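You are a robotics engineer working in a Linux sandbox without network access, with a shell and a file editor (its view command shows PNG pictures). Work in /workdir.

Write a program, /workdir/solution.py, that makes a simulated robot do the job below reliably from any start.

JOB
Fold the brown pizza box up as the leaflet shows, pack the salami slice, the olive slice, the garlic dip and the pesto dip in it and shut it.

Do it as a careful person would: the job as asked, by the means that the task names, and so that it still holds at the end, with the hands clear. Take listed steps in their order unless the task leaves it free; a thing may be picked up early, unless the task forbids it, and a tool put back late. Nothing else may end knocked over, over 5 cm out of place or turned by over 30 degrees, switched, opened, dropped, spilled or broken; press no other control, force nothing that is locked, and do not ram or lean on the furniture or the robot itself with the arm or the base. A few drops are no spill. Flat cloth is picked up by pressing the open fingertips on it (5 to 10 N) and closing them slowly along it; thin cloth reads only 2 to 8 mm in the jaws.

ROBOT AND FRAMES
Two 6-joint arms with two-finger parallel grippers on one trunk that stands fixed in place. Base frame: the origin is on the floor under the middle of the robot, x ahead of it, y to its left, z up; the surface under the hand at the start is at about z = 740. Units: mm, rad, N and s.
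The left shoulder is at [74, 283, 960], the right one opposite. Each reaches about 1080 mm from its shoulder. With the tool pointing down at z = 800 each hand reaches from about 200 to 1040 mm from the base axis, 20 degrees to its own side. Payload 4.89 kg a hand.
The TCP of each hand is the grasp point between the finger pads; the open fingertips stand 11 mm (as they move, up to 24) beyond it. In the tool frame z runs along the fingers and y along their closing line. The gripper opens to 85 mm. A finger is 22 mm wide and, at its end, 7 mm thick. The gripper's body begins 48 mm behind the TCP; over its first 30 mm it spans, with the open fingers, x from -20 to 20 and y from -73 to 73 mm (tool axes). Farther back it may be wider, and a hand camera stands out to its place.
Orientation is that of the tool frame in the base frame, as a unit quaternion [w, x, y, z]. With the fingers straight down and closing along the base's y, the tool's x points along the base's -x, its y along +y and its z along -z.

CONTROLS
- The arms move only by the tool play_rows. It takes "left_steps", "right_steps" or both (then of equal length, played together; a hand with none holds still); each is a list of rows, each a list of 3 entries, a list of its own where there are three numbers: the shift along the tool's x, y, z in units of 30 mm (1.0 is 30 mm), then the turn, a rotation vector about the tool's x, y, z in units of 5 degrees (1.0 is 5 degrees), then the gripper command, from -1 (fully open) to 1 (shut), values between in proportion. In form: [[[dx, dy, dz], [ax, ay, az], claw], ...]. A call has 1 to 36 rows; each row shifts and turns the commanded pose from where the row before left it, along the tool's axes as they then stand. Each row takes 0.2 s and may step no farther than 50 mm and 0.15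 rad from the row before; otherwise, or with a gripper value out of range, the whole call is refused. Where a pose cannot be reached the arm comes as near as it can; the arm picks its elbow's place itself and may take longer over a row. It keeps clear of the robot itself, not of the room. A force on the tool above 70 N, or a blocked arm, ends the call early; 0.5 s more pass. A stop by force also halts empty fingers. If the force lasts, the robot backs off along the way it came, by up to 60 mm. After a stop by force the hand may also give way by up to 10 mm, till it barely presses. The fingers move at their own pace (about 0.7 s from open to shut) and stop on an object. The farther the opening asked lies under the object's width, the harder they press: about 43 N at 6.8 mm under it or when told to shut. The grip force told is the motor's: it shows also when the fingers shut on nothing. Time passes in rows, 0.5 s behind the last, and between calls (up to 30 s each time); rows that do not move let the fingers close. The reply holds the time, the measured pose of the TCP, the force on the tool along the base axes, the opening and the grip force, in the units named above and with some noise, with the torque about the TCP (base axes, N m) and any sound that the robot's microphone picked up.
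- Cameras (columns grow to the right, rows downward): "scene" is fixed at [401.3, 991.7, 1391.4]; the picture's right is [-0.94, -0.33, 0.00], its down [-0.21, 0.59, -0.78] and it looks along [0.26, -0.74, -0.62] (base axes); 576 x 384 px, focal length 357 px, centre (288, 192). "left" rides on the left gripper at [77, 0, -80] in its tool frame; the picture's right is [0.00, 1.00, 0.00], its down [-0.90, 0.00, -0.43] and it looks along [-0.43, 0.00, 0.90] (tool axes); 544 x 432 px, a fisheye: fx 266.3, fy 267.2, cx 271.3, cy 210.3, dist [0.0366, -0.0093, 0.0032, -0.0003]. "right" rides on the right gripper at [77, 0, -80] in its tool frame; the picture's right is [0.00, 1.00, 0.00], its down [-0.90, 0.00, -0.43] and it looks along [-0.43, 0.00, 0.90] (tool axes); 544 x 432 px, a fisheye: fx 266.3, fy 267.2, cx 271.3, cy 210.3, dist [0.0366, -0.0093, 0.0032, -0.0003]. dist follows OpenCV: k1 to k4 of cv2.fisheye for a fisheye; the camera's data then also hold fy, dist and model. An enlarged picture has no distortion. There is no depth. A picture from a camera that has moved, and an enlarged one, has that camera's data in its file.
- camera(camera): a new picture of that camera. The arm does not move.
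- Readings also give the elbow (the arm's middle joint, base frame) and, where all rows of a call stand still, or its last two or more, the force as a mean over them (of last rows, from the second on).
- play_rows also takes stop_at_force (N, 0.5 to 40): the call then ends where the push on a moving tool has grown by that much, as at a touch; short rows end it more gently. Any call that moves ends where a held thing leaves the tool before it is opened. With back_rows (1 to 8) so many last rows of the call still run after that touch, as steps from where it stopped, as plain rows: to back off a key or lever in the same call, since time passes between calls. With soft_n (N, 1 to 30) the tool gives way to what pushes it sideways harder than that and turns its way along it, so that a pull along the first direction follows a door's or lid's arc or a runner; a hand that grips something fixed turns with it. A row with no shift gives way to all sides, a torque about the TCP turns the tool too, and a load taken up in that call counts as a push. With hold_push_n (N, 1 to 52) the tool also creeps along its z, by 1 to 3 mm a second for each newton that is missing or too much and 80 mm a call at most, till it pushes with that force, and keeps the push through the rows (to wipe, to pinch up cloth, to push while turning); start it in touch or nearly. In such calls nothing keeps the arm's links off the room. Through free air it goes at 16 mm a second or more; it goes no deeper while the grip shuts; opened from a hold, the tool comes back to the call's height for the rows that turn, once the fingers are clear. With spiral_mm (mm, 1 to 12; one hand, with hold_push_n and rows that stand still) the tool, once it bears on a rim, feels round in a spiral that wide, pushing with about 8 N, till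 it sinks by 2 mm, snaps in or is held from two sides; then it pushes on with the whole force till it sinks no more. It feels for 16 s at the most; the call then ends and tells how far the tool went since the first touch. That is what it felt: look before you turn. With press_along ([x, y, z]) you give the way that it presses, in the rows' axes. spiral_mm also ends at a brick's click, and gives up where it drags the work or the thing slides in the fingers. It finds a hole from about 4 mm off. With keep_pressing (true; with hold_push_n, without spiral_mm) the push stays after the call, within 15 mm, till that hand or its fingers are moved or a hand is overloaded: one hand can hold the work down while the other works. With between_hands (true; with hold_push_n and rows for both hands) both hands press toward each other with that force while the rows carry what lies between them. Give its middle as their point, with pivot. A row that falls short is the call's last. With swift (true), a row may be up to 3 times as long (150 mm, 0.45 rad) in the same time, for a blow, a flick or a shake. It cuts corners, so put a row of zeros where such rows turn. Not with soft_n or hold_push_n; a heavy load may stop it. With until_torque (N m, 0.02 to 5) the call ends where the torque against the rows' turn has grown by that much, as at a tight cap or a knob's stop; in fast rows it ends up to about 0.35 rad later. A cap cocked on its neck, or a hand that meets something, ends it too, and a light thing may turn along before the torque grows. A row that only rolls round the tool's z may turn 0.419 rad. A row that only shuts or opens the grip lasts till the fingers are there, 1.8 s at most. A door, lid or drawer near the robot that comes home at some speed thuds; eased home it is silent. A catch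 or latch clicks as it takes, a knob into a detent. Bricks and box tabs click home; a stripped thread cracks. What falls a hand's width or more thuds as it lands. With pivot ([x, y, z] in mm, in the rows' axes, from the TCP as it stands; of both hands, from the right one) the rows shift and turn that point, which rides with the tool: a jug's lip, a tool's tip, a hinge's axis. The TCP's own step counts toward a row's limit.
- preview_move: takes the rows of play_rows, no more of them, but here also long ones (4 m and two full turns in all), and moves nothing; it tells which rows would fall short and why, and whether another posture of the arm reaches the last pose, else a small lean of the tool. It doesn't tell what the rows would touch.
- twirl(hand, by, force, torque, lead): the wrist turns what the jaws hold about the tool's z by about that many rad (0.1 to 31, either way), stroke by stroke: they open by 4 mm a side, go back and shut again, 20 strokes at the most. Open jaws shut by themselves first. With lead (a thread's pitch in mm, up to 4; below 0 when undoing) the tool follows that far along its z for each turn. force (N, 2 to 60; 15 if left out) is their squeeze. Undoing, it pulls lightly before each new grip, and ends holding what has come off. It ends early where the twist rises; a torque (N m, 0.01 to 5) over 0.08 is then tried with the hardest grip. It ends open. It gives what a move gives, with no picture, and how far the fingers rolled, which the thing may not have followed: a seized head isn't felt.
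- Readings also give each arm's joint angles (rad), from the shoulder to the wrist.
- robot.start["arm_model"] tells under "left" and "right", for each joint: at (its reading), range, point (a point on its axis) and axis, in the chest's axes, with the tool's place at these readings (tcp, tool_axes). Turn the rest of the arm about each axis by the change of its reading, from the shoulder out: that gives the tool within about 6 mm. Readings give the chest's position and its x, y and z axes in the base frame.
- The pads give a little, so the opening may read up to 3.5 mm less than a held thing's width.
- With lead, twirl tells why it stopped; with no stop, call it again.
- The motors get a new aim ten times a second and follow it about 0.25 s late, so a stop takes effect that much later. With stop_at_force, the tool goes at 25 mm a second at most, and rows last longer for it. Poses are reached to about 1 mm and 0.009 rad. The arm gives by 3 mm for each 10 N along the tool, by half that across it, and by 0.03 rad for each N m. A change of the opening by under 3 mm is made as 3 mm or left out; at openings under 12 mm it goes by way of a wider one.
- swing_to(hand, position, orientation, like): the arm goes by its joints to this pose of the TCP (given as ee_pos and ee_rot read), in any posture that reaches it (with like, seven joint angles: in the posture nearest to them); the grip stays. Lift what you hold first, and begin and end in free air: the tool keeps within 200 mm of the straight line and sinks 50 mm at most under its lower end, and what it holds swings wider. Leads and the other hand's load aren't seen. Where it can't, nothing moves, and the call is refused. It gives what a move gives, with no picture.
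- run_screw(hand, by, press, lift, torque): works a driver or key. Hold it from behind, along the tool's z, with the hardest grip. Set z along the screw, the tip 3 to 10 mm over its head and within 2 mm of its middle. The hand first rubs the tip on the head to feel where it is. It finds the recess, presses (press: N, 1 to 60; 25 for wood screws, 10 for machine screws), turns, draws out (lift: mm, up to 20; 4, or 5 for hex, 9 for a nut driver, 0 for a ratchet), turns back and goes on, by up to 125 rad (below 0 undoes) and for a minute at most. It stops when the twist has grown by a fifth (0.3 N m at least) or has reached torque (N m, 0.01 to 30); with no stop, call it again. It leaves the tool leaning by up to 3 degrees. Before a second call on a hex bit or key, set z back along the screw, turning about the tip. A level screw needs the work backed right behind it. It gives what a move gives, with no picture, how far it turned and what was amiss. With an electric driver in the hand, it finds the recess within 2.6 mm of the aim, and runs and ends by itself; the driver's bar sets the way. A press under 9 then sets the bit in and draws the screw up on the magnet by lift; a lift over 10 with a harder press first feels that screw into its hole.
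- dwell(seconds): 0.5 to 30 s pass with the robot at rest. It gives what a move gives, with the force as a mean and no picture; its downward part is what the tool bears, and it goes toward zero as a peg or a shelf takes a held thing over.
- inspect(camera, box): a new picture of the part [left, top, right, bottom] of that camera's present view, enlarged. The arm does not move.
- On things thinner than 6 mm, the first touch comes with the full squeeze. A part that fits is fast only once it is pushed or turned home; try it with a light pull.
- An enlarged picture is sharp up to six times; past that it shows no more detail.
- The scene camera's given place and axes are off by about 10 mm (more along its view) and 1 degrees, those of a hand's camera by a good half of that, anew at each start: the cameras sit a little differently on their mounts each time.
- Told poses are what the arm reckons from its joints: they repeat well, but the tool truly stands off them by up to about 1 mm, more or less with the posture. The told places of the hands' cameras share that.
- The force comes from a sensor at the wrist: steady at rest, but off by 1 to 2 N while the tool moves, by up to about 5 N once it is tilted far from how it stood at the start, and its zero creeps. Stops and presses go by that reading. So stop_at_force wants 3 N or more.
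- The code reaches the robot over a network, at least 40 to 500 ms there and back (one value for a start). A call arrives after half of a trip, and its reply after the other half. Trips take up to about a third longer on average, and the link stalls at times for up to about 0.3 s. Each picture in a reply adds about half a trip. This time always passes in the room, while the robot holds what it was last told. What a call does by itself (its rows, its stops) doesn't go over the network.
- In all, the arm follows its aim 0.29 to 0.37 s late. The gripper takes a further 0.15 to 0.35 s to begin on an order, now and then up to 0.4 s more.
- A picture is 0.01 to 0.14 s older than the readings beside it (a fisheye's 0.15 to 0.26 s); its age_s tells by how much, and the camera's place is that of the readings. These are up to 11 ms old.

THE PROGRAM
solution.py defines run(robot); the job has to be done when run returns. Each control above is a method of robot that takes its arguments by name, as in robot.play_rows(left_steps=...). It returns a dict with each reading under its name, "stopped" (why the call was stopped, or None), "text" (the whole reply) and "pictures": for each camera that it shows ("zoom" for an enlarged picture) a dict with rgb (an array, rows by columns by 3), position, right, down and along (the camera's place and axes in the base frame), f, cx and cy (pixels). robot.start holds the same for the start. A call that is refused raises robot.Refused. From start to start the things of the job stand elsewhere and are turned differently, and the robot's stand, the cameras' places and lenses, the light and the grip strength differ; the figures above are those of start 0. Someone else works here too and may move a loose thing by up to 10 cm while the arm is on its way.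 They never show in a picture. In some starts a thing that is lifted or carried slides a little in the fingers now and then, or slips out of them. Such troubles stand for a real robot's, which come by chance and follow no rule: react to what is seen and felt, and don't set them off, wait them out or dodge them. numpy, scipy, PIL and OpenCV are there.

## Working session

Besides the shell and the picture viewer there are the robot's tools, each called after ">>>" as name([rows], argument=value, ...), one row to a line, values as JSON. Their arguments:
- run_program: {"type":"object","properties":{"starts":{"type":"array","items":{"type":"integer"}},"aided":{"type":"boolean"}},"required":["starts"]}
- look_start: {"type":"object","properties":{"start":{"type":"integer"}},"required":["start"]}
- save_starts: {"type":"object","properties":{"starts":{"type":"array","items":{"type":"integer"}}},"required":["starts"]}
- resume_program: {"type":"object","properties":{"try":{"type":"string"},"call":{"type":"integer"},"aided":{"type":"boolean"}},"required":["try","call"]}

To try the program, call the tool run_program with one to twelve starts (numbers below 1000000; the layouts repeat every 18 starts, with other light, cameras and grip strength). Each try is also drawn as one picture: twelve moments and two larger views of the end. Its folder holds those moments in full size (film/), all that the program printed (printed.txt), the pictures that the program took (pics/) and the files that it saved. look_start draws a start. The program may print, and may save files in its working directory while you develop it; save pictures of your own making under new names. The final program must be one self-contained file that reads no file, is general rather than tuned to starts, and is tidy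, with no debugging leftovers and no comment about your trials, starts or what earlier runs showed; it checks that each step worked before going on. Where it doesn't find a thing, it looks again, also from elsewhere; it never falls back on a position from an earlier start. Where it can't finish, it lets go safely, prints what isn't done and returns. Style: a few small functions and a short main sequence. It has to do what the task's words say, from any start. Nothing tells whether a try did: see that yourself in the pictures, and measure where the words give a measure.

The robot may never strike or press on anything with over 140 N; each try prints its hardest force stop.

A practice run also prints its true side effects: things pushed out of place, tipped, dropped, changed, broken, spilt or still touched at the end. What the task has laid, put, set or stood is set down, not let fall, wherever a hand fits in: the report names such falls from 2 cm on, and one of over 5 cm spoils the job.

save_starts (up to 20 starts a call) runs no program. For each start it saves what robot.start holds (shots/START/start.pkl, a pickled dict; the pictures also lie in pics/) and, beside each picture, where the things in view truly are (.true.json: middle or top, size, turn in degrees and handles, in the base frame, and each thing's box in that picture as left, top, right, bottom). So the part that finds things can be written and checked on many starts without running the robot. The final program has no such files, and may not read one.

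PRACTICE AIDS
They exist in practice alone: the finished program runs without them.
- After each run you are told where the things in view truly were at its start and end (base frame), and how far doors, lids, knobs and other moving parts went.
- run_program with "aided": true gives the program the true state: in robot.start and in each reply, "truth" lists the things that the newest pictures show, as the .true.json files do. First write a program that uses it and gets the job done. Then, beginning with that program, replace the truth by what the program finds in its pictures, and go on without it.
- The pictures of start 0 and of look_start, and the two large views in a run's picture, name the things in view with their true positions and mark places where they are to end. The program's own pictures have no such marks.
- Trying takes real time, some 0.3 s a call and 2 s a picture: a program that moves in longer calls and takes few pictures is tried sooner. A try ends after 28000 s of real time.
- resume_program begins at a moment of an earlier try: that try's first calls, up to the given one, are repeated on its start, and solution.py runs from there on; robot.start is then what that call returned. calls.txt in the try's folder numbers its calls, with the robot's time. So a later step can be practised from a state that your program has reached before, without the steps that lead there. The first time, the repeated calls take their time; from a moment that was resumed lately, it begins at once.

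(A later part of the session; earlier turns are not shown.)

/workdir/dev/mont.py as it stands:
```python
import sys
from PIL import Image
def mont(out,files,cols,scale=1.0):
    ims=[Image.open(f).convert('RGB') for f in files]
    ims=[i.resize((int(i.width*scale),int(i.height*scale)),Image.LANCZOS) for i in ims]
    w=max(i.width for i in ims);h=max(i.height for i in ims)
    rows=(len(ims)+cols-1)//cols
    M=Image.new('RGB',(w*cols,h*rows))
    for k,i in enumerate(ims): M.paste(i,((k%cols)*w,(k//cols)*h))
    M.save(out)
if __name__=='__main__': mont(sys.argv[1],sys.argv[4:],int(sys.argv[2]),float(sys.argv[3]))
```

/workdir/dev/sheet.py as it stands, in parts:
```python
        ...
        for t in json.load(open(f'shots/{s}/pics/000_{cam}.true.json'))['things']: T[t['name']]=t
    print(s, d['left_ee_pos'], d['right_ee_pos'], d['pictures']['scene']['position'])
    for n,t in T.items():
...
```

View /workdir/dev/m.png

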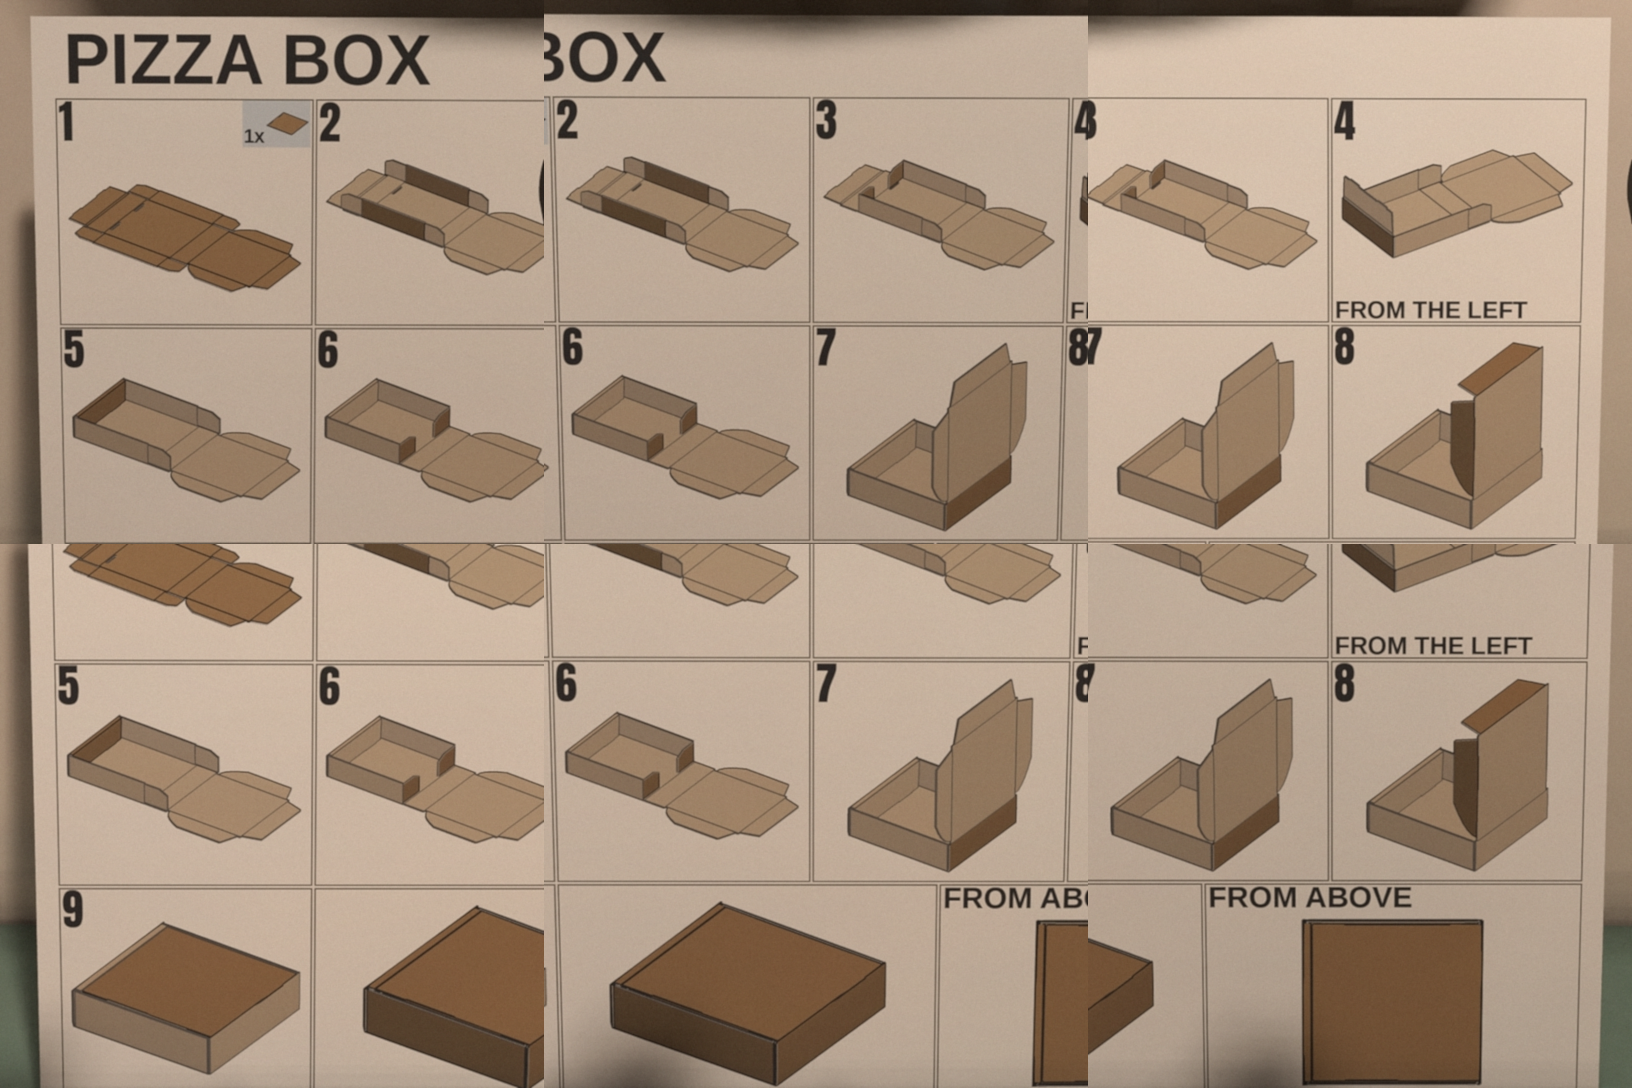

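```bash
cd /workdir; cat > dev/cam.py <<'E'
import numpy as np, cv2, json
from PIL import Image
def load(base):
    base=base[:-4] if base.endswith('.png') else base
    p=json.load(open(base+'.json'))
    for k in ('position','right','down','along','dist'):
        if k in p: p[k]=np.array(p[k],float)
    p['rgb']=np.array(Image.open(base+'.png').convert('RGB'))
    return p
def proj(pic,P):
    d=np.asarray(P,float)-pic['position']
    x,y,z=d@pic['right'],d@pic['down'],d@pic['along']
    if pic.get('model')=='fisheye':
        r=np.hypot(x,y)+1e-9; th=np.arctan2(r,z); k=pic['dist']
        t=th*(1+k[0]*th**2+k[1]*th**4+k[2]*th**6+k[3]*th**8)
        return np.stack([pic['cx']+pic['f']*t*x/r,pic['cy']+pic['fy']*t*y/r],-1)
    return np.stack([pic['cx']+pic['f']*x/z,pic['cy']+pic['f']*y/z],-1)
def plan(pic,o,u,v,nu,nv):
    U,V=np.meshgrid(np.arange(nu),np.arange(nv))
    P=np.asarray(o)+U[...,None]*np.asarray(u)+V[...,None]*np.asarray(v)
    m=proj(pic,P).astype(np.float32)
    return cv2.remap(pic['rgb'],m[...,0],m[...,1],cv2.INTER_CUBIC)
E
python3 - <<'E'
import sys; sys.path.insert(0,'dev')
from cam import *
S=3
outs=[]
for f in ('003','006','010','013'):
    p=load(f'runs/003_start3/pics/{f}_zoom'); print(p['position'],p['along'],p['f'])
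    outs.append(plan(p,[716-160,199-220,742.8],[0,1/S,0],[1/S,0,0],610*S,320*S))
M=outs[0].copy()
for k,y in ((1,195),(2,325),(3,455)): M[:,(y+21)*S:]=outs[k][:,(y+21)*S:]
for y in range(-220,390,10):
    c=(255,255,0) if y%50==0 else (120,120,255)
    cv2.line(M,((y+220)*S,0),((y+220)*S,12),c,1)
    if y%50==0: cv2.putText(M,str(y),((y+220)*S-10,28),0,0.5,c,1)
for x in range(-160,160,10):
    c=(255,255,0) if x%50==0 else (120,120,255)
    cv2.line(M,(0,(x+160)*S),(12,(x+160)*S),c,1)
    if x%50==0: cv2.putText(M,str(x),(14,(x+160)*S+4),0,0.5,c,1)
Image.fromarray(M).save('dev/m.png')
E
```

```text
[ 648.6  129.3 1003.6] [ 6.31e-02  8.00e-04 -9.98e-01] 481.8
[ 648.   261.6 1003.3] [ 0.0632 -0.0034 -0.998 ] 481.8
[ 649.4  389.7 1004. ] [ 5.700e-02  5.000e-04 -9.984e-01] 481.8
[ 648.9  519.  1004.9] [ 5.700e-02  7.000e-04 -9.984e-01] 481.8
```

View /workdir/dev/m.png

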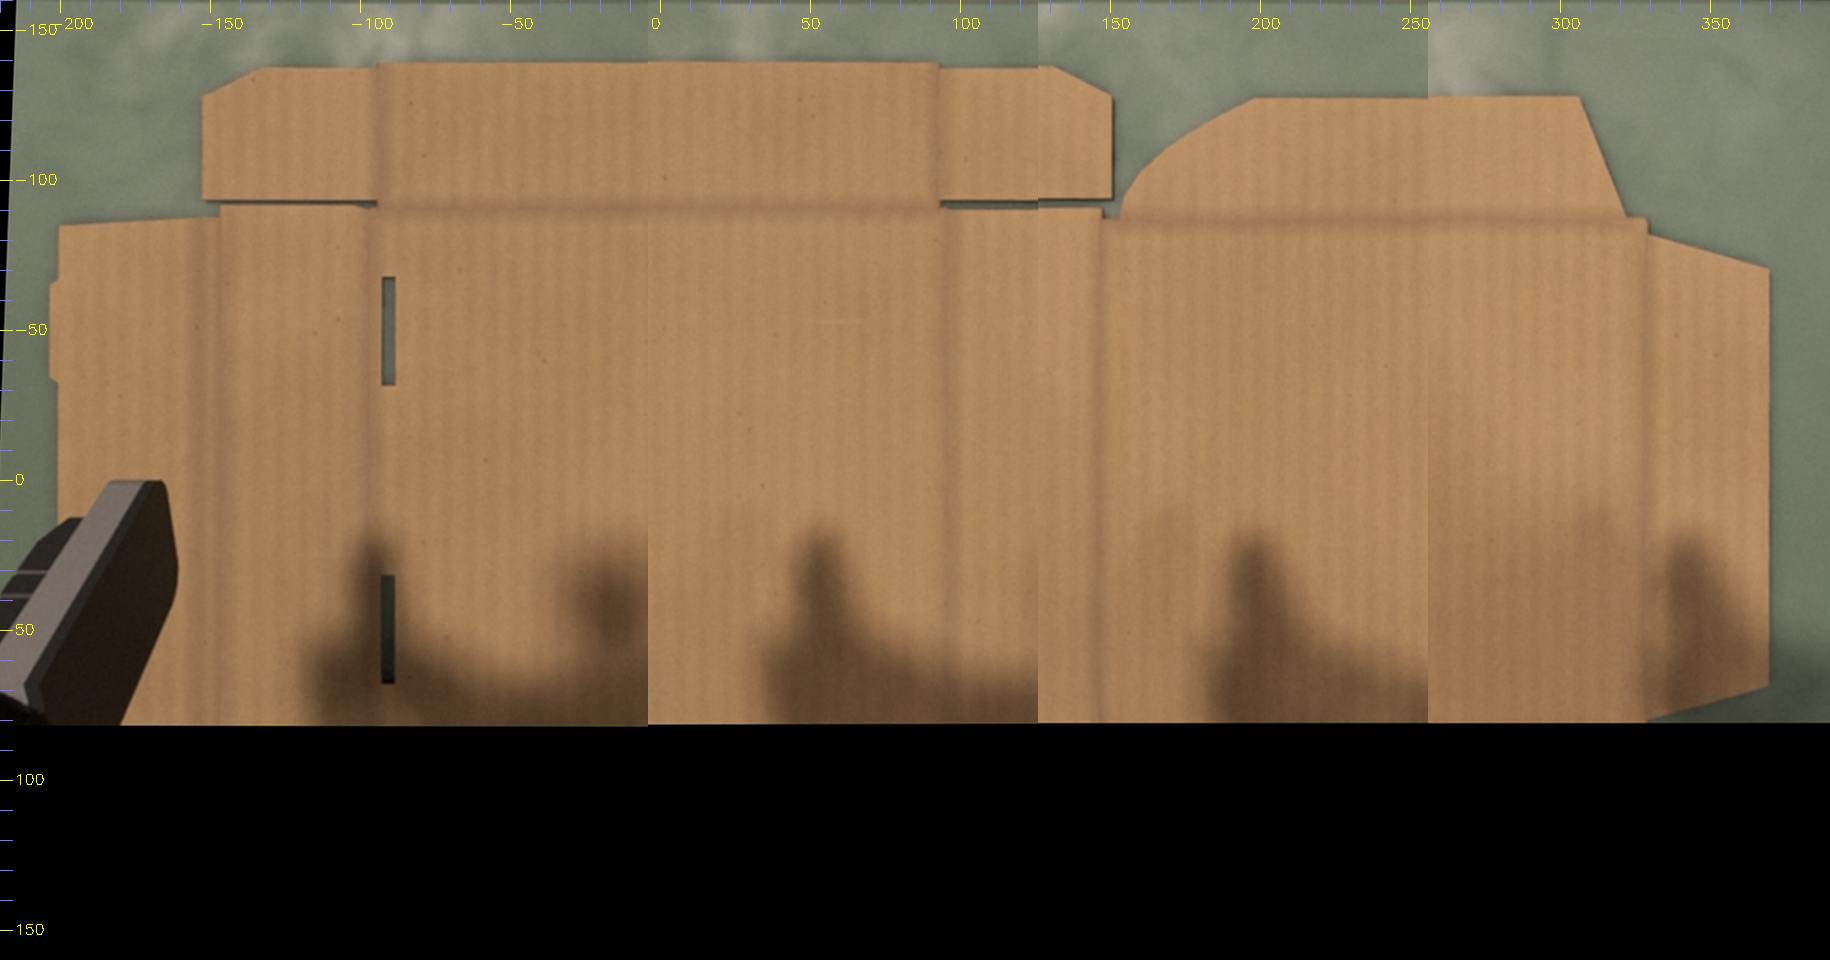

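```bash
cd /workdir
cat > dev/lib1.py <<'E'
import numpy as np, cv2
from scipy.spatial.transform import Rotation as Rot
np.set_printoptions(precision=1,suppress=True,linewidth=200)
def quat_R(q): return Rot.from_quat([q[1],q[2],q[3],q[0]]).as_matrix()
DOWN=np.diag([-1.,1,-1])
def Rx(d): return Rot.from_euler('x',d,degrees=True).as_matrix()
def Ry(d): return Rot.from_euler('y',d,degrees=True).as_matrix()
def Rz(d): return Rot.from_euler('z',d,degrees=True).as_matrix()
SH={'left side':'LS','right side':'RS','left front ear':'LFE','right front ear':'RFE','left back ear':'LBE','right back ear':'RBE','front wall':'FW','wall top':'WT','inner wall':'IW','back wall':'BW','lid':'LID','left lid wing':'LW','right lid wing':'RW','lid flap':'FL'}
class Bot:
    def __init__(s,robot,o=None,yaw=0,grip=None):
        s.r=robot; s.last=robot.start
        s.grip=grip or {h:(1. if robot.start[h+'_opening']<5 else 1-robot.start[h+'_opening']/42.5) for h in('left','right')}
        for h in s.grip: s.grip[h]=float(np.clip(s.grip[h],-1,1))
        s.o=np.zeros(3) if o is None else np.array(o,float); s.B=Rz(yaw); s.n=0
    def pose(s,h):
        return s.B.T@(np.array(s.last[h+'_ee_pos'],float)-s.o), s.B.T@quat_R(s.last[h+'_ee_rot'])
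    def rows(s,h,way,step,turn=0.13):
        p0,R0=s.pose(h); rows=[]
        for w in way:
            p,R=np.array(w[0],float),w[1]
            if len(w)>2: s.grip[h]=w[2]
            rv=Rot.from_matrix(R0.T@R).as_rotvec()
            n=int(max(1,np.ceil(np.linalg.norm(p-p0)/step),np.ceil(np.linalg.norm(rv)/turn)))
            for i in range(n):
                Ri=R0@Rot.from_rotvec(rv*i/n).as_matrix()
                rows.append([(Ri.T@(p-p0)/n/30).tolist(),(np.degrees(rv)/n/5).tolist(),s.grip[h]])
            p0,R0=p,R
        return rows
    def path(s,h,way,step=40,say='',**kw):
        rows=s.rows(h,way,step)
        for i in range(0,len(rows),36):
            s.last=s.r.play_rows(**{h+'_steps':rows[i:i+36]},**kw); s.n+=1
            s.show(h,say)
            if s.last['stopped']: break
        return s.last
    def move(s,h,p,R,grip=None,**kw):
        if grip is not None: s.grip[h]=grip
        return s.path(h,[(p,R)],**kw)
    def shift(s,h,d,**kw):
        p,R=s.pose(h); return s.path(h,[(p+d,R)],**kw)
    def still(s,h,n=3,say='',**kw):
        s.last=s.r.play_rows(**{h+'_steps':[[[0,0,0],[0,0,0],s.grip[h]]]*n},**kw); s.n+=1; s.show(h,say); return s.last
    def force(s,h): return s.B.T@np.array(s.last[h+'_contact_force'])
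    def show(s,h,say=''):
        o='left' if h=='right' else 'right'
        L=s.last
        extra=[l for l in L['text'].split('\n') if not l.startswith(('time','left_','right_','chest','left joints','right joints'))]
        print(s.n,say,h[0],s.pose(h)[0],'F',s.force(h),'op',L[h+'_opening'],L[h+'_grasp_force'],'| other',s.pose(o)[0],s.force(o),L['stopped'] or '',' '.join(extra)[:300])
    def truth(s,cam='scene',box=None):
        r=s.r.camera(camera=cam) if box is None else s.r.inspect(camera=cam,box=box); s.n+=1
        out=[]
        for t in r.get('truth',[]):
            n=t['name'].replace('brown pizza box','').strip()
            if n in SH: out.append(f"{SH[n]}={t['now']:.0f}")
            if n=='': out.insert(0,f"box{t['centre']} y{t['yaw']} t{t['tilt']}")
        print(s.n,'  T',' '.join(sorted(out))); return r
E
cat dev/lib1.py > solution.py; cat >> solution.py <<'E'
def run(robot):
    b=Bot(robot,[716,199,740])
    Z=[150,110,390,350]
    b.move('left',[0,240,80],Rx(-15)@DOWN,grip=1)
    b.move('left',[0,240,40],Rx(-15)@DOWN)
    b.shift('left',[0,0,-30],stop_at_force=5,say='touch')
    b.still('left')
    b.shift('left',[0,0,-3],say='3 deeper')
    b.still('left')
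    b.still('left',hold_push_n=15,keep_pressing=True)
    b.move('right',[-165,0,120],DOWN,grip=1)
    b.move('right',[-157,0,35],DOWN)
    b.shift('right',[0,0,-20],stop_at_force=3,say='touch')
    b.still('right')
    b.shift('right',[0,0,1.5])
    b.shift('right',[15,0,0],stop_at_force=4,say='edge')
    b.still('right')
    p,R=b.pose('right')
    b.truth(box=[180,130,400,310])
    for a0,a1 in ((0,20),(20,50),(50,90),(90,120)):
        way=[(p+[48-47.3*np.cos(a),0,47.3*np.sin(a)],DOWN) for a in np.radians(np.arange(a0+5,a1+1,5))]
        b.path('right',way,say=f'arc{a1}')
        b.truth(box=[180,130,400,310])
    b.shift('right',[-30,0,40])
    b.truth(box=[180,130,400,310])
    b.last=robot.dwell(seconds=10)
    b.truth(box=[180,130,400,310])
E
```

```text
(no output)
```

>>> run_program(starts=[3], aided=true)

```text
start 3: the program ran to its end; ended at 43 s after 27 calls; force stops 0; side effects: pizza box lid is still touched; picture: runs/004_start3/film.png
truly, at the start (base frame, mm): brown pizza box middle [716.0, 199.0, 741.0], turned 0.0 degrees; salami slice middle [623.0, -218.0, 760.0], turned -64.0 degrees; brown pizza box inside top [716.0, 200.0, 743.0], turned 0.0 degrees; olive slice middle [696.0, -182.0, 760.0], turned -64.0 degrees; garlic dip middle [755.0, -113.0, 763.0], turned -64.0 degrees; pesto dip middle [822.0, -158.0, 763.0], turned -64.0 degrees; soap valve middle [648.0, -355.0, 752.0], turned -90.0 degrees; bristle head middle [578.0, -425.0, 759.0], turned -90.0 degrees; pump spring middle [678.0, -425.0, 753.0], turned -90.0 degrees; brown pizza box left side middle [599.0, 198.0, 741.0], turned to 0.0 degrees (shut 90.0, open 0.0); pump piston middle [748.0, -380.0, 754.0], turned -90.0 degrees; brown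 pizza box left front ear middle [600.0, 76.0, 741.0], turned to -0.0 degrees (shut 90.0, open 0.0); brown pizza box left back ear middle [599.0, 320.0, 741.0], turned to 0.0 degrees (shut 90.0, open 0.0); brown pizza box front wall middle [716.0, 77.0, 741.0], turned to -0.0 degrees (shut 90.0, open 0.0); serving board middle [712.0, -174.0, 745.0], turned -64.0 degrees; brown pizza box back wall middle [716.0, 320.0, 741.0], turned to -0.0 degrees (shut 90.0, open 0.0)
truly, at the end (base frame, mm): brown pizza box middle [723.0, 199.0, 741.0], turned 1.0 degrees; salami slice middle [623.0, -218.0, 760.0], turned -64.0 degrees; brown pizza box inside top [723.0, 201.0, 743.0], turned 1.0 degrees; olive slice middle [696.0, -182.0, 760.0], turned -64.0 degrees; garlic dip middle [755.0, -113.0, 763.0], turned -64.0 degrees; pesto dip middle [822.0, -158.0, 763.0], turned -64.0 degrees; brown pizza box lid middle [718.0, 437.0, 741.0], turned to 0.0 degrees (shut 90.0, open 0.0); brown pizza box left side middle [607.0, 196.0, 741.0], turned to 0.0 degrees (shut 90.0, open 0.0); brown pizza box right lid wing middle [824.0, 443.0, 741.0], turned to 0.1 degrees (shut 90.0, open 0.0); brown pizza box left lid wing middle [611.0, 438.0, 742.0], turned to 0.1 degrees (shut 90.0, open 0.0); brown pizza box lid flap middle [715.0, 549.0, 741.0], turned to 0.1 degrees (shut 90.0, open 0.0); brown pizza box back wall middle [721.0, 321.0, 741.0], turned to -0.0 degrees (shut 90.0, open 0.0); brown pizza box left back ear middle [604.0, 317.0, 742.0], turned to 0.0 degrees (shut 90.0, open 0.0); brown pizza box left front ear middle [610.0, 74.0, 742.0], turned to 0.0 degrees (shut 90.0, open 0.0); brown pizza box right back ear middle [837.0, 323.0, 742.0], turned to 0.0 degrees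 (shut 90.0, open 0.0); brown pizza box front wall middle [726.0, 77.0, 742.0], turned to 0.0 degrees (shut 90.0, open 0.0)
truly, parts that move: brown pizza box left side turns from 90 (shut) to 0 (open) degrees: 0 at the start, 0 to 0 on the way, 0 at the end; brown pizza box left front ear turns from 90 (shut) to 0 (open) degrees: -0 at the start, -0 to -0 on the way, 0 at the end; brown pizza box left back ear turns from 90 (shut) to 0 (open) degrees: 0 at the start, 0 to 0 on the way, 0 at the end; brown pizza box front wall turns from 90 (shut) to 0 (open) degrees: -0 at the start, -0 to -0 on the way, 0 at the end; brown pizza box back wall turns from 90 (shut) to 0 (open) degrees: -0 at the start, -0 to -0 on the way, -0 at the end; brown pizza box lid turns from 90 (shut) to 0 (open) degrees: 0 at the start, 0 to 0 on the way, 0 at the end; brown pizza box right lid wing turns from 90 (shut) to 0 (open) degrees: 0 at the start, 0 to 0.1 on the way, 0.1 at the end; brown pizza box left lid wing turns from 90 (shut) to 0 (open) degrees: 0 at the start, 0 to 0.1 on the way, 0.1 at the end
   -0.7   35.8] F [-0.4 -0.4  0.1] op 0.0 32.3 | other [ -0.2 240.5  26. ] [-5.4  0.9 14.7]  
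10 touch r [-156.9   -0.8   24.4] F [-0.3 -0.5  0.7] op 0.0 32.0 | other [ -0.2 240.5  26. ] [-5.   0.8 14.6] stopped in row 1 (right hand): the force on the tool changed by as much as was asked; the commanded pose now lies on the row's line, as far along as the tool got stopped in row 1 (right hand): the force on the tool changed by as much as was asked; the commanded pose now lies on the row's line, as far along as the tool got
11  r [-156.8   -0.8   24.7] F [-0.3 -0.4  0.3] op 0.0 32.5 | other [ -0.1 240.5  26. ] [-5.5  0.9 16.3]  
12  r [-157.1   -0.6   26.1] F [-0.3 -0.2  0.1] op 0.0 32.1 | other [ -0.1 240.5  26. ] [-5.3  0.7 16.1]  
13 edge r [-148.3   -1.    26. ] F [ 0.4 -0.1 -0.5] op 0.0 32.5 | other [  2.  240.5  25.9] [ 1.3  1.1 14.2] stopped in row 1 (right hand): the force on the tool changed by as much as was asked; the commanded pose now lies on the row's line, as far along as the tool got stopped in row 1 (right hand): the force on the tool changed by as much as was asked; the commanded pose now lies on the row's line, as far along as the tool got
14  r [-148.7   -1.1   25.7] F [ 0.4  0.1 -0.5] op 0.0 32.1 | other [  2.  240.5  25.9] [ 0.6  0.7 15.1]  
15   T BW=-0 FL=0 FW=0 LBE=0 LFE=0 LID=0 LS=0 LW=0 RBE=0 RW=0 box[723.0, 199.0, 741.0] y1.0 t0
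16 arc20 r [-145.2   -0.6   41.2] F [-0.3 -0.8 -0.8] op 0.0 32.3 | other [  2.  240.5  25.9] [ 0.7  0.8 15. ]  
17   T BW=-0 FL=0 FW=0 LBE=0 LFE=0 LID=0 LS=0 LW=0 RBE=0 RW=0 box[723.0, 199.0, 741.0] y1.0 t0
18 arc50 r [-131.6   -1.2   62.4] F [-0.3 -0.2 -0.8] op 0.0 32.0 | other [  2.  240.5  25.9] [ 0.6  0.6 15.2]  
19   T BW=-0 FL=0 FW=0 LBE=0 LFE=0 LID=0 LS=0 LW=0 RBE=0 RW=0 box[723.0, 199.0, 741.0] y1.0 t0
20 arc90 r [-100.4   -0.9   73.3] F [-0.8 -0.3 -0.3] op 0.0 32.1 | other [  2.  240.5  25.9] [ 0.5  0.9 15.3]  
21   T BW=-0 FL=0 FW=0 LBE=0 LFE=0 LID=0 LS=0 LW=0 RBE=0 RW=0 box[723.0, 199.0, 741.0] y1.0 t0
22 arc120 r [-77.4  -1.3  66.3] F [-0.1 -0.7  0.3] op 0.0 32.4 | other [  2.  240.5  25.9] [ 0.4  0.6 15.3]  
23   T BW=-0 FL=0 FW=0 LBE=0 LFE=0 LID=0 LS=0 LW=0 RBE=0 RW=0 box[723.0, 199.0, 741.0] y1.0 t0
24  r [-107.4   -1.1  105.9] F [ 0.3 -0.7 -0.6] op 0.0 32.6 | other [  2.  240.5  25.9] [ 0.9  0.6 14.8]  
25   T BW=-0 FL=0 FW=0 LBE=0 LFE=0 LID=0 LS=0 LW=0 RBE=0 RW=0 box[723.0, 199.0, 741.0] y1.0 t0
26   T BW=-0 FL=0 FW=0 LBE=0 LFE=0 LID=0 LS=0 LW=0 RBE=0 RW=0 box[723.0, 199.0, 741.0] y1.0 t0
```

```bash
cd /workdir; head -10 runs/004_start3/printed.txt | cut -c1-330
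```

```text
1  l [ -0.2 239.1  81. ] F [-0.7 -1.2  0.6] op 0.0 32.3 | other [ -82.  -532.6  295.5] [ 0.  -1.1  0. ]  
2  l [ -0.2 240.9  39.4] F [-0.8 -1.1  0.6] op 0.0 32.1 | other [ -82.  -532.5  295.4] [-0.2 -0.6 -0.1]  
3 touch l [ -0.4 240.8  26.6] F [-1.  -1.1  2.4] op 0.0 32.5 | other [ -81.9 -532.5  295.4] [ 0.5 -0.6 -0.3] stopped in row 1 (left hand): the force on the tool changed by as much as was asked; the commanded pose now lies on the row's line, as far along as the tool got stopped in row 1 (left hand): the force on the tool changed 
4  l [ -0.5 240.8  26.8] F [-0.8 -1.2  0.7] op 0.0 32.3 | other [ -81.9 -532.4  295.4] [ 0.3 -0.4 -0.2]  
5 3 deeper l [ -0.5 240.9  26.2] F [-2.7 -1.4  6. ] op 0.0 32.4 | other [ -82.1 -532.5  295.5] [ 0.3 -0.6 -0.1]  
6  l [ -0.4 240.9  26.2] F [-2.4 -1.5  5.9] op 0.0 31.9 | other [ -82.  -532.5  295.4] [ 0.2 -0.5  0. ]  
7  l [ -0.3 240.6  26. ] F [-5.7  0.9 16.1] op 0.0 32.7 | other [ -82.3 -532.6  295.6] [ 0.2 -0.4 -0.1]  
8  r [-165.5    0.1  119.5] F [-0.3  0.   0.1] op 0.0 32.2 | other [ -0.2 240.6  26. ] [-4.4  0.3 13.7]  
9  r [-156.3   -0.7   35.8] F [-0.4 -0.4  0.1] op 0.0 32.3 | other [ -0.2 240.5  26. ] [-5.4  0.9 14.7]  
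10 touch r [-156.9   -0.8   24.4] F [-0.3 -0.5  0.7] op 0.0 32.0 | other [ -0.2 240.5  26. ] [-5.   0.8 14.6] stopped in row 1 (right hand): the force on the tool changed by as much as was asked; the commanded pose now lies on the row's line, as far along as the tool got stopped in row 1 (right hand): the force on the tool chang
```

View /workdir/runs/004_start3/film.png

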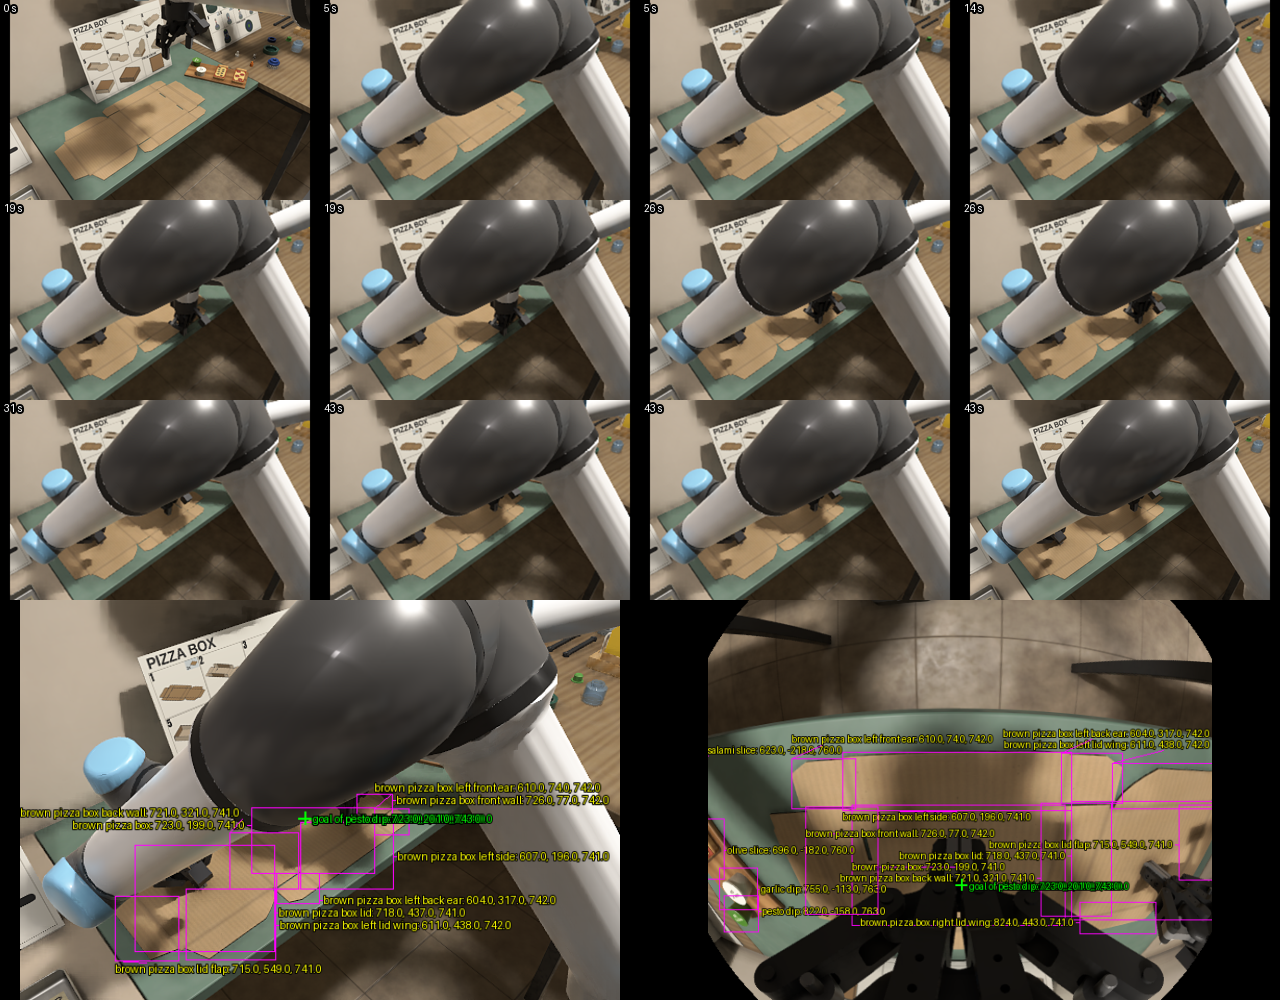

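```bash
cd /workdir; cat > dev/lib1.py <<'E'
import numpy as np, cv2
from scipy.spatial.transform import Rotation as Rot
np.set_printoptions(precision=1,suppress=True,linewidth=200)
def quat_R(q): return Rot.from_quat([q[1],q[2],q[3],q[0]]).as_matrix()
DOWN=np.diag([-1.,1,-1])
def Rx(d): return Rot.from_euler('x',d,degrees=True).as_matrix()
def Ry(d): return Rot.from_euler('y',d,degrees=True).as_matrix()
def Rz(d): return Rot.from_euler('z',d,degrees=True).as_matrix()
def V(*a): return np.array(a,float)
def sind(a): return np.sin(np.radians(a))
def cosd(a): return np.cos(np.radians(a))
def G(mm): return float(np.clip(1-mm/42.5,-1,1))
SH={'left side':'LS','right side':'RS','left front ear':'LFE','right front ear':'RFE','left back ear':'LBE','right back ear':'RBE','front wall':'FW','wall top':'WT','inner wall':'IW','back wall':'BW','lid':'LID','left lid wing':'LW','right lid wing':'RW','lid flap':'FL'}
HANDS=('left','right')
class Bot:
    def __init__(s,robot,o=None,yaw=0):
        s.r=robot; s.last=robot.start
        s.grip={h:(1. if robot.start[h+'_opening']<2 else G(robot.start[h+'_opening'])) for h in HANDS}
        s.o=np.zeros(3) if o is None else np.array(o,float); s.B=Rz(yaw); s.n=0
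        s.cmd={h:s.wpose(h) for h in HANDS}
    def wpose(s,h): return np.array(s.last[h+'_ee_pos'],float),quat_R(s.last[h+'_ee_rot'])
    def meas(s,h):
        p,R=s.wpose(h); return s.B.T@(p-s.o), s.B.T@R
    def pose(s,h):
        p,R=s.cmd[h]; return s.B.T@(p-s.o), s.B.T@R
    def rows(s,h,way,step,turn=0.13):
        p0,R0=s.pose(h); rows=[]; poses=[]
        for w in way:
            p,R=np.array(w[0],float),w[1]
            if len(w)>2: s.grip[h]=w[2]
            rv=Rot.from_matrix(R0.T@R).as_rotvec()
            n=int(max(1,np.ceil(np.linalg.norm(p-p0)/step),np.ceil(np.linalg.norm(rv)/turn)))
            for i in range(n):
                Ri=R0@Rot.from_rotvec(rv*i/n).as_matrix()
                rows.append([(Ri.T@(p-p0)/n/30).tolist(),(np.degrees(rv)/n/5).tolist(),s.grip[h]])
                poses.append((s.o+s.B@(p0+(p-p0)*(i+1)/n),s.B@R0@Rot.from_rotvec(rv*(i+1)/n).as_matrix()))
            p0,R0=p,R
        return rows,poses
    def path(s,h,way,step=40,say='',turn=0.13,**kw):
        rows,poses=s.rows(h,way,step,turn)
        for i in range(0,len(rows),36):
            s.last=s.r.play_rows(**{h+'_steps':rows[i:i+36]},**kw); s.n+=1
            s.cmd[h]=poses[min(i+35,len(rows)-1)]
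            if s.last['stopped']: s.cmd[h]=s.wpose(h)
            s.show(h,say)
            if s.last['stopped']: break
        return s.last
    def move(s,h,p,R,grip=None,**kw):
        if grip is not None: s.grip[h]=grip
        return s.path(h,[(p,R)],**kw)
    def shift(s,h,d,**kw):
        p,R=s.pose(h); return s.move(h,p+d,R,**kw)
    def still(s,h,n=3,say='',grip=None,**kw):
        if grip is not None: s.grip[h]=grip
        s.last=s.r.play_rows(**{h+'_steps':[[[0,0,0],[0,0,0],s.grip[h]]]*n},**kw); s.n+=1; s.show(h,say); return s.last
    def sync(s,h): s.cmd[h]=s.wpose(h)
    def force(s,h): return s.B.T@np.array(s.last[h+'_contact_force'])
    def show(s,h,say=''):
        o='left' if h=='right' else 'right'
        L=s.last
        extra=[l for l in L['text'].split('\n') if not l.startswith(('time','left_','right_','chest','left joints','right joints'))]
        e=' '.join(extra)
        if 'by as much as was asked' in e: e='TOUCH'
        print(s.n,say,h[0],s.meas(h)[0],'d',s.meas(h)[0]-s.pose(h)[0],'F',s.force(h),'op',L[h+'_opening'],'|',s.force(o),e[:250])
    def truth(s,cam='scene',box=None):
        r=s.r.camera(camera=cam) if box is None else s.r.inspect(camera=cam,box=box); s.n+=1
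        out=[]
        for t in r.get('truth',[]):
            n=t['name'].replace('brown pizza box','').strip()
            if n in SH and abs(t['now'])>0.5: out.append(f"{SH[n]}={t['now']:.0f}")
            if n=='': out.insert(0,f"box{np.array(t['centre'])} y{t['yaw']} t{t['tilt']}")
        print(s.n,'  T',' '.join(sorted(out))); return r
E
cat dev/lib1.py > solution.py; cat >> solution.py <<'E'
def run(robot):
    b=Bot(robot,[716,199,740])
    RL=Rx(-20)@Rz(-90)@DOWN
    RR=Rx(10)@Rz(90)@DOWN
    RR=Rz(90)@DOWN
    b.move('left',[0,115,80],RL,grip=-1)
    b.move('left',[0,115,30],RL)
    b.shift('left',[0,0,-30],stop_at_force=5,say='touch')
    b.shift('left',[0,0,-8],say='8 deeper')
    b.move('right',[-165,-20,120],RR,grip=1)
    b.move('right',[-153,-20,35],RR)
    b.shift('right',[0,0,-20],stop_at_force=3,say='touch')
    b.still('right')
    b.shift('right',[0,0,1.0])
    b.shift('right',[15,0,0],stop_at_force=4,say='edge')
    b.still('right')
    b.shift('right',[1,0,0])
    p,R=b.pose('right')
    b.truth('left')
    for a0,a1 in ((0,10),(10,25),(25,50),(50,90),(90,120)):
        way=[(p+[48-48*np.cos(a),0,48*np.sin(a)],R) for a in np.radians(np.arange(a0+5,a1+1,5))]
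        b.path('right',way,say=f'arc{a1}')
        b.truth('left')
    b.shift('right',[-30,0,40])
    b.truth('left')
    b.last=robot.dwell(seconds=10)
    b.truth('left')
E
```

```text
(no output)
```

>>> run_program(starts=[3], aided=true)

```text
start 3: the program ran to its end; ended at 43 s after 27 calls; force stops 0; side effects: pizza box back is still touched; picture: runs/005_start3/film.png
truly, at the start (base frame, mm): brown pizza box middle [716.0, 199.0, 741.0], turned 0.0 degrees; salami slice middle [623.0, -218.0, 760.0], turned -64.0 degrees; brown pizza box inside top [716.0, 200.0, 743.0], turned 0.0 degrees; olive slice middle [696.0, -182.0, 760.0], turned -64.0 degrees; garlic dip middle [755.0, -113.0, 763.0], turned -64.0 degrees; pesto dip middle [822.0, -158.0, 763.0], turned -64.0 degrees; soap valve middle [648.0, -355.0, 752.0], turned -90.0 degrees; bristle head middle [578.0, -425.0, 759.0], turned -90.0 degrees; pump spring middle [678.0, -425.0, 753.0], turned -90.0 degrees; brown pizza box left side middle [599.0, 198.0, 741.0], turned to 0.0 degrees (shut 90.0, open 0.0); pump piston middle [748.0, -380.0, 754.0], turned -90.0 degrees; brown pizza box left front ear middle [600.0, 76.0, 741.0], turned to -0.0 degrees (shut 90.0, open 0.0); brown pizza box left back ear middle [599.0, 320.0, 741.0], turned to 0.0 degrees (shut 90.0, open 0.0); brown pizza box front wall middle [716.0, 77.0, 741.0], turned to -0.0 degrees (shut 90.0, open 0.0); serving board middle [712.0, -174.0, 745.0], turned -64.0 degrees; brown pizza box back wall middle [716.0, 320.0, 741.0], turned to -0.0 degrees (shut 90.0, open 0.0)
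truly, at the end (base frame, mm): brown pizza box middle [725.0, 202.0, 741.0], turned 3.0 degrees; salami slice middle [623.0, -218.0, 760.0], turned -64.0 degrees; brown pizza box inside top [725.0, 204.0, 743.0], turned 3.0 degrees; olive slice middle [696.0, -182.0, 760.0], turned -64.0 degrees; brown pizza box back wall middle [719.0, 324.0, 741.0], turned to 0.0 degrees (shut 90.0, open 0.0); brown pizza box left side middle [609.0, 196.0, 742.0], turned to 0.9 degrees (shut 90.0, open 0.0); brown pizza box left back ear middle [602.0, 317.0, 742.0], turned to 0.1 degrees (shut 90.0, open 0.0); brown pizza box right back ear middle [835.0, 329.0, 742.0], turned to 0.1 degrees (shut 90.0, open 0.0); brown pizza box lid middle [712.0, 440.0, 741.0], turned to -0.0 degrees (shut 90.0, open 0.0); brown pizza box left front ear middle [615.0, 73.0, 742.0], turned to 0.0 degrees (shut 90.0, open 0.0); brown pizza box right side middle [842.0, 208.0, 742.0], turned to 0.0 degrees (shut 90.0, open 0.0); brown pizza box left lid wing middle [606.0, 438.0, 742.0], turned to 0.0 degrees (shut 90.0, open 0.0); brown pizza box right lid wing middle [819.0, 449.0, 742.0], turned to 0.0 degrees (shut 90.0, open 0.0); brown pizza box front wall middle [732.0, 80.0, 742.0], turned to -0.0 degrees (shut 90.0, open 0.0); brown pizza box wall top middle [733.0, 52.0, 742.0], turned to -0.0 degrees (shut 90.0, open 0.0); brown pizza box inner wall middle [735.0, 24.0, 742.0], turned to -0.0 degrees (shut 90.0, open 0.0)
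truly, parts that move: brown pizza box left side turns from 90 (shut) to 0 (open) degrees: 0 at the start, 0 to 0.9 on the way, 0.9 at the end; brown pizza box left front ear turns from 90 (shut) to 0 (open) degrees: -0 at the start, -0 to -0 on the way, 0 at the end; brown pizza box left back ear turns from 90 (shut) to 0 (open) degrees: 0 at the start, 0 to 0.1 on the way, 0.1 at the end; brown pizza box front wall turns from 90 (shut) to 0 (open) degrees: -0 at the start, -0 to -0 on the way, -0 at the end; brown pizza box back wall turns from 90 (shut) to 0 (open) degrees: -0 at the start, -0 to -0 on the way, 0 at the end; brown pizza box right back ear turns from 90 (shut) to 0 (open) degrees: 0 at the start, 0 to 0.1 on the way, 0.1 at the end; brown pizza box lid turns from 90 (shut) to 0 (open) degrees: 0 at the start, 0 to 0.1 on the way, -0 at the end; brown pizza box right side turns from 90 (shut) to 0 (open) degrees: 0 at the start, 0 to 0 on the way, 0 at the end
1  l [  0.2 114.6  80.3] d [ 0.2 -0.4  0.3] F [-0.9 -2.6 -0.1] op 85.0 | [-1.  -0.2 -0.2] 
2  l [  0.4 114.6  30.2] d [ 0.4 -0.4  0.2] F [-1.  -1.8  0.3] op 85.0 | [-0.9 -0.5 -0.3] 
3 touch l [  0.7 115.   16.6] d [0. 0. 0.] F [-0.6 -1.4  1.1] op 85.0 | [-1.  -0.4 -0.1] TOUCH
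4 8 deeper l [  0.8 114.7  16. ] d [ 0.1 -0.3  7.4] F [-3.3 -1.  17.7] op 85.8 | [-0.9 -0.4 -0.1] 
5  r [-164.3  -20.4  120.5] d [ 0.7 -0.4  0.5] F [-0.1 -0.1  0. ] op 0.0 | [-3.3 -1.  17.1] 
6  r [-152.4  -20.9   35.2] d [ 0.6 -0.9  0.2] F [ 0.1 -0.2 -0.2] op 0.0 | [-3.8 -1.5 17.9] 
7 touch r [-152.6  -20.9   24.4] d [0. 0. 0.] F [-0.1  0.   0.4] op 0.0 | [-1.3 -1.6  3.8] TOUCH
8  r [-152.5  -20.9   24.4] d [0.1 0.  0. ] F [-0.3  0.   0.4] op 0.0 | [-1.4 -1.6  3.6] 
9  r [-152.5  -20.9   24.4] d [ 0.1  0.  -1. ] F [-0.1 -0.2  0.5] op 0.0 | [-1.4 -1.5  3.5] 
10 edge r [-138.1  -20.7   24.2] d [-0.5  0.2 -1.2] F [-2.3 -0.6 -0.4] op 0.0 | [ 0.  -0.8  4.5] 
11  r [-137.8  -20.8   24.2] d [-0.2  0.1 -1.2] F [-1.8 -0.3 -0.1] op 0.0 | [-0.1 -0.8  3.3] 
12  r [-137.6  -20.2   24.2] d [-1.   0.7 -1.2] F [-2.5 -1.  -0.1] op 0.0 | [ 0.5 -0.7  3.2] 
13   T box[725. 202. 741.] y3.0 t0
14 arc10 r [-136.   -20.1   33.5] d [-0.1  0.8 -0.2] F [-0.2 -0.3  0.1] op 0.0 | [ 0.  -1.1  3.2] 
15   T LS=1 box[725. 202. 741.] y3.0 t0
16 arc25 r [-131.6  -20.3   45.2] d [ 0.5  0.6 -0.5] F [-0.2 -0.4 -0.2] op 0.0 | [ 0.1 -1.3  3.2] 
17   T LS=1 box[725. 202. 741.] y3.0 t0
18 arc50 r [-118.9  -20.2   61.4] d [ 0.6  0.7 -0.8] F [-0.3 -0.5 -0.7] op 0.0 | [-0.2 -1.2  3.3] 
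19   T LS=1 box[725. 202. 741.] y3.0 t0
20 arc90 r [-89.  -20.2  72.4] d [-0.4  0.7 -1. ] F [-0.8 -0.5 -0.2] op 0.0 | [-0.3 -1.1  3.6] 
21   T LS=1 box[725. 202. 741.] y3.0 t0
22 arc120 r [-64.4 -20.3  66. ] d [ 0.2  0.6 -1. ] F [ 0.2 -0.8  0.3] op 0.0 | [-0.3 -1.2  3.1] 
23   T LS=1 box[725. 202. 741.] y3.0 t0
24  r [-94.  -20.2 105.9] d [ 0.6  0.7 -1.1] F [ 0.  -0.5 -0.8] op 0.0 | [-0.2 -1.1  3.1] 
25   T LS=1 box[725. 202. 741.] y3.0 t0
26   T LS=1 box[725. 202. 741.] y3.0 t0
```

```bash
cd /workdir; sed -i "s/b.shift('left',\[0,0,-8\],say='8 deeper')/b.still('left',hold_push_n=30,keep_pressing=True)/" solution.py; sed -i "s/b.move('right',\[-153,-20,35\],RR)/b.move('right',[-153,0,35],RR)/" solution.py
```

```text
(no output)
```

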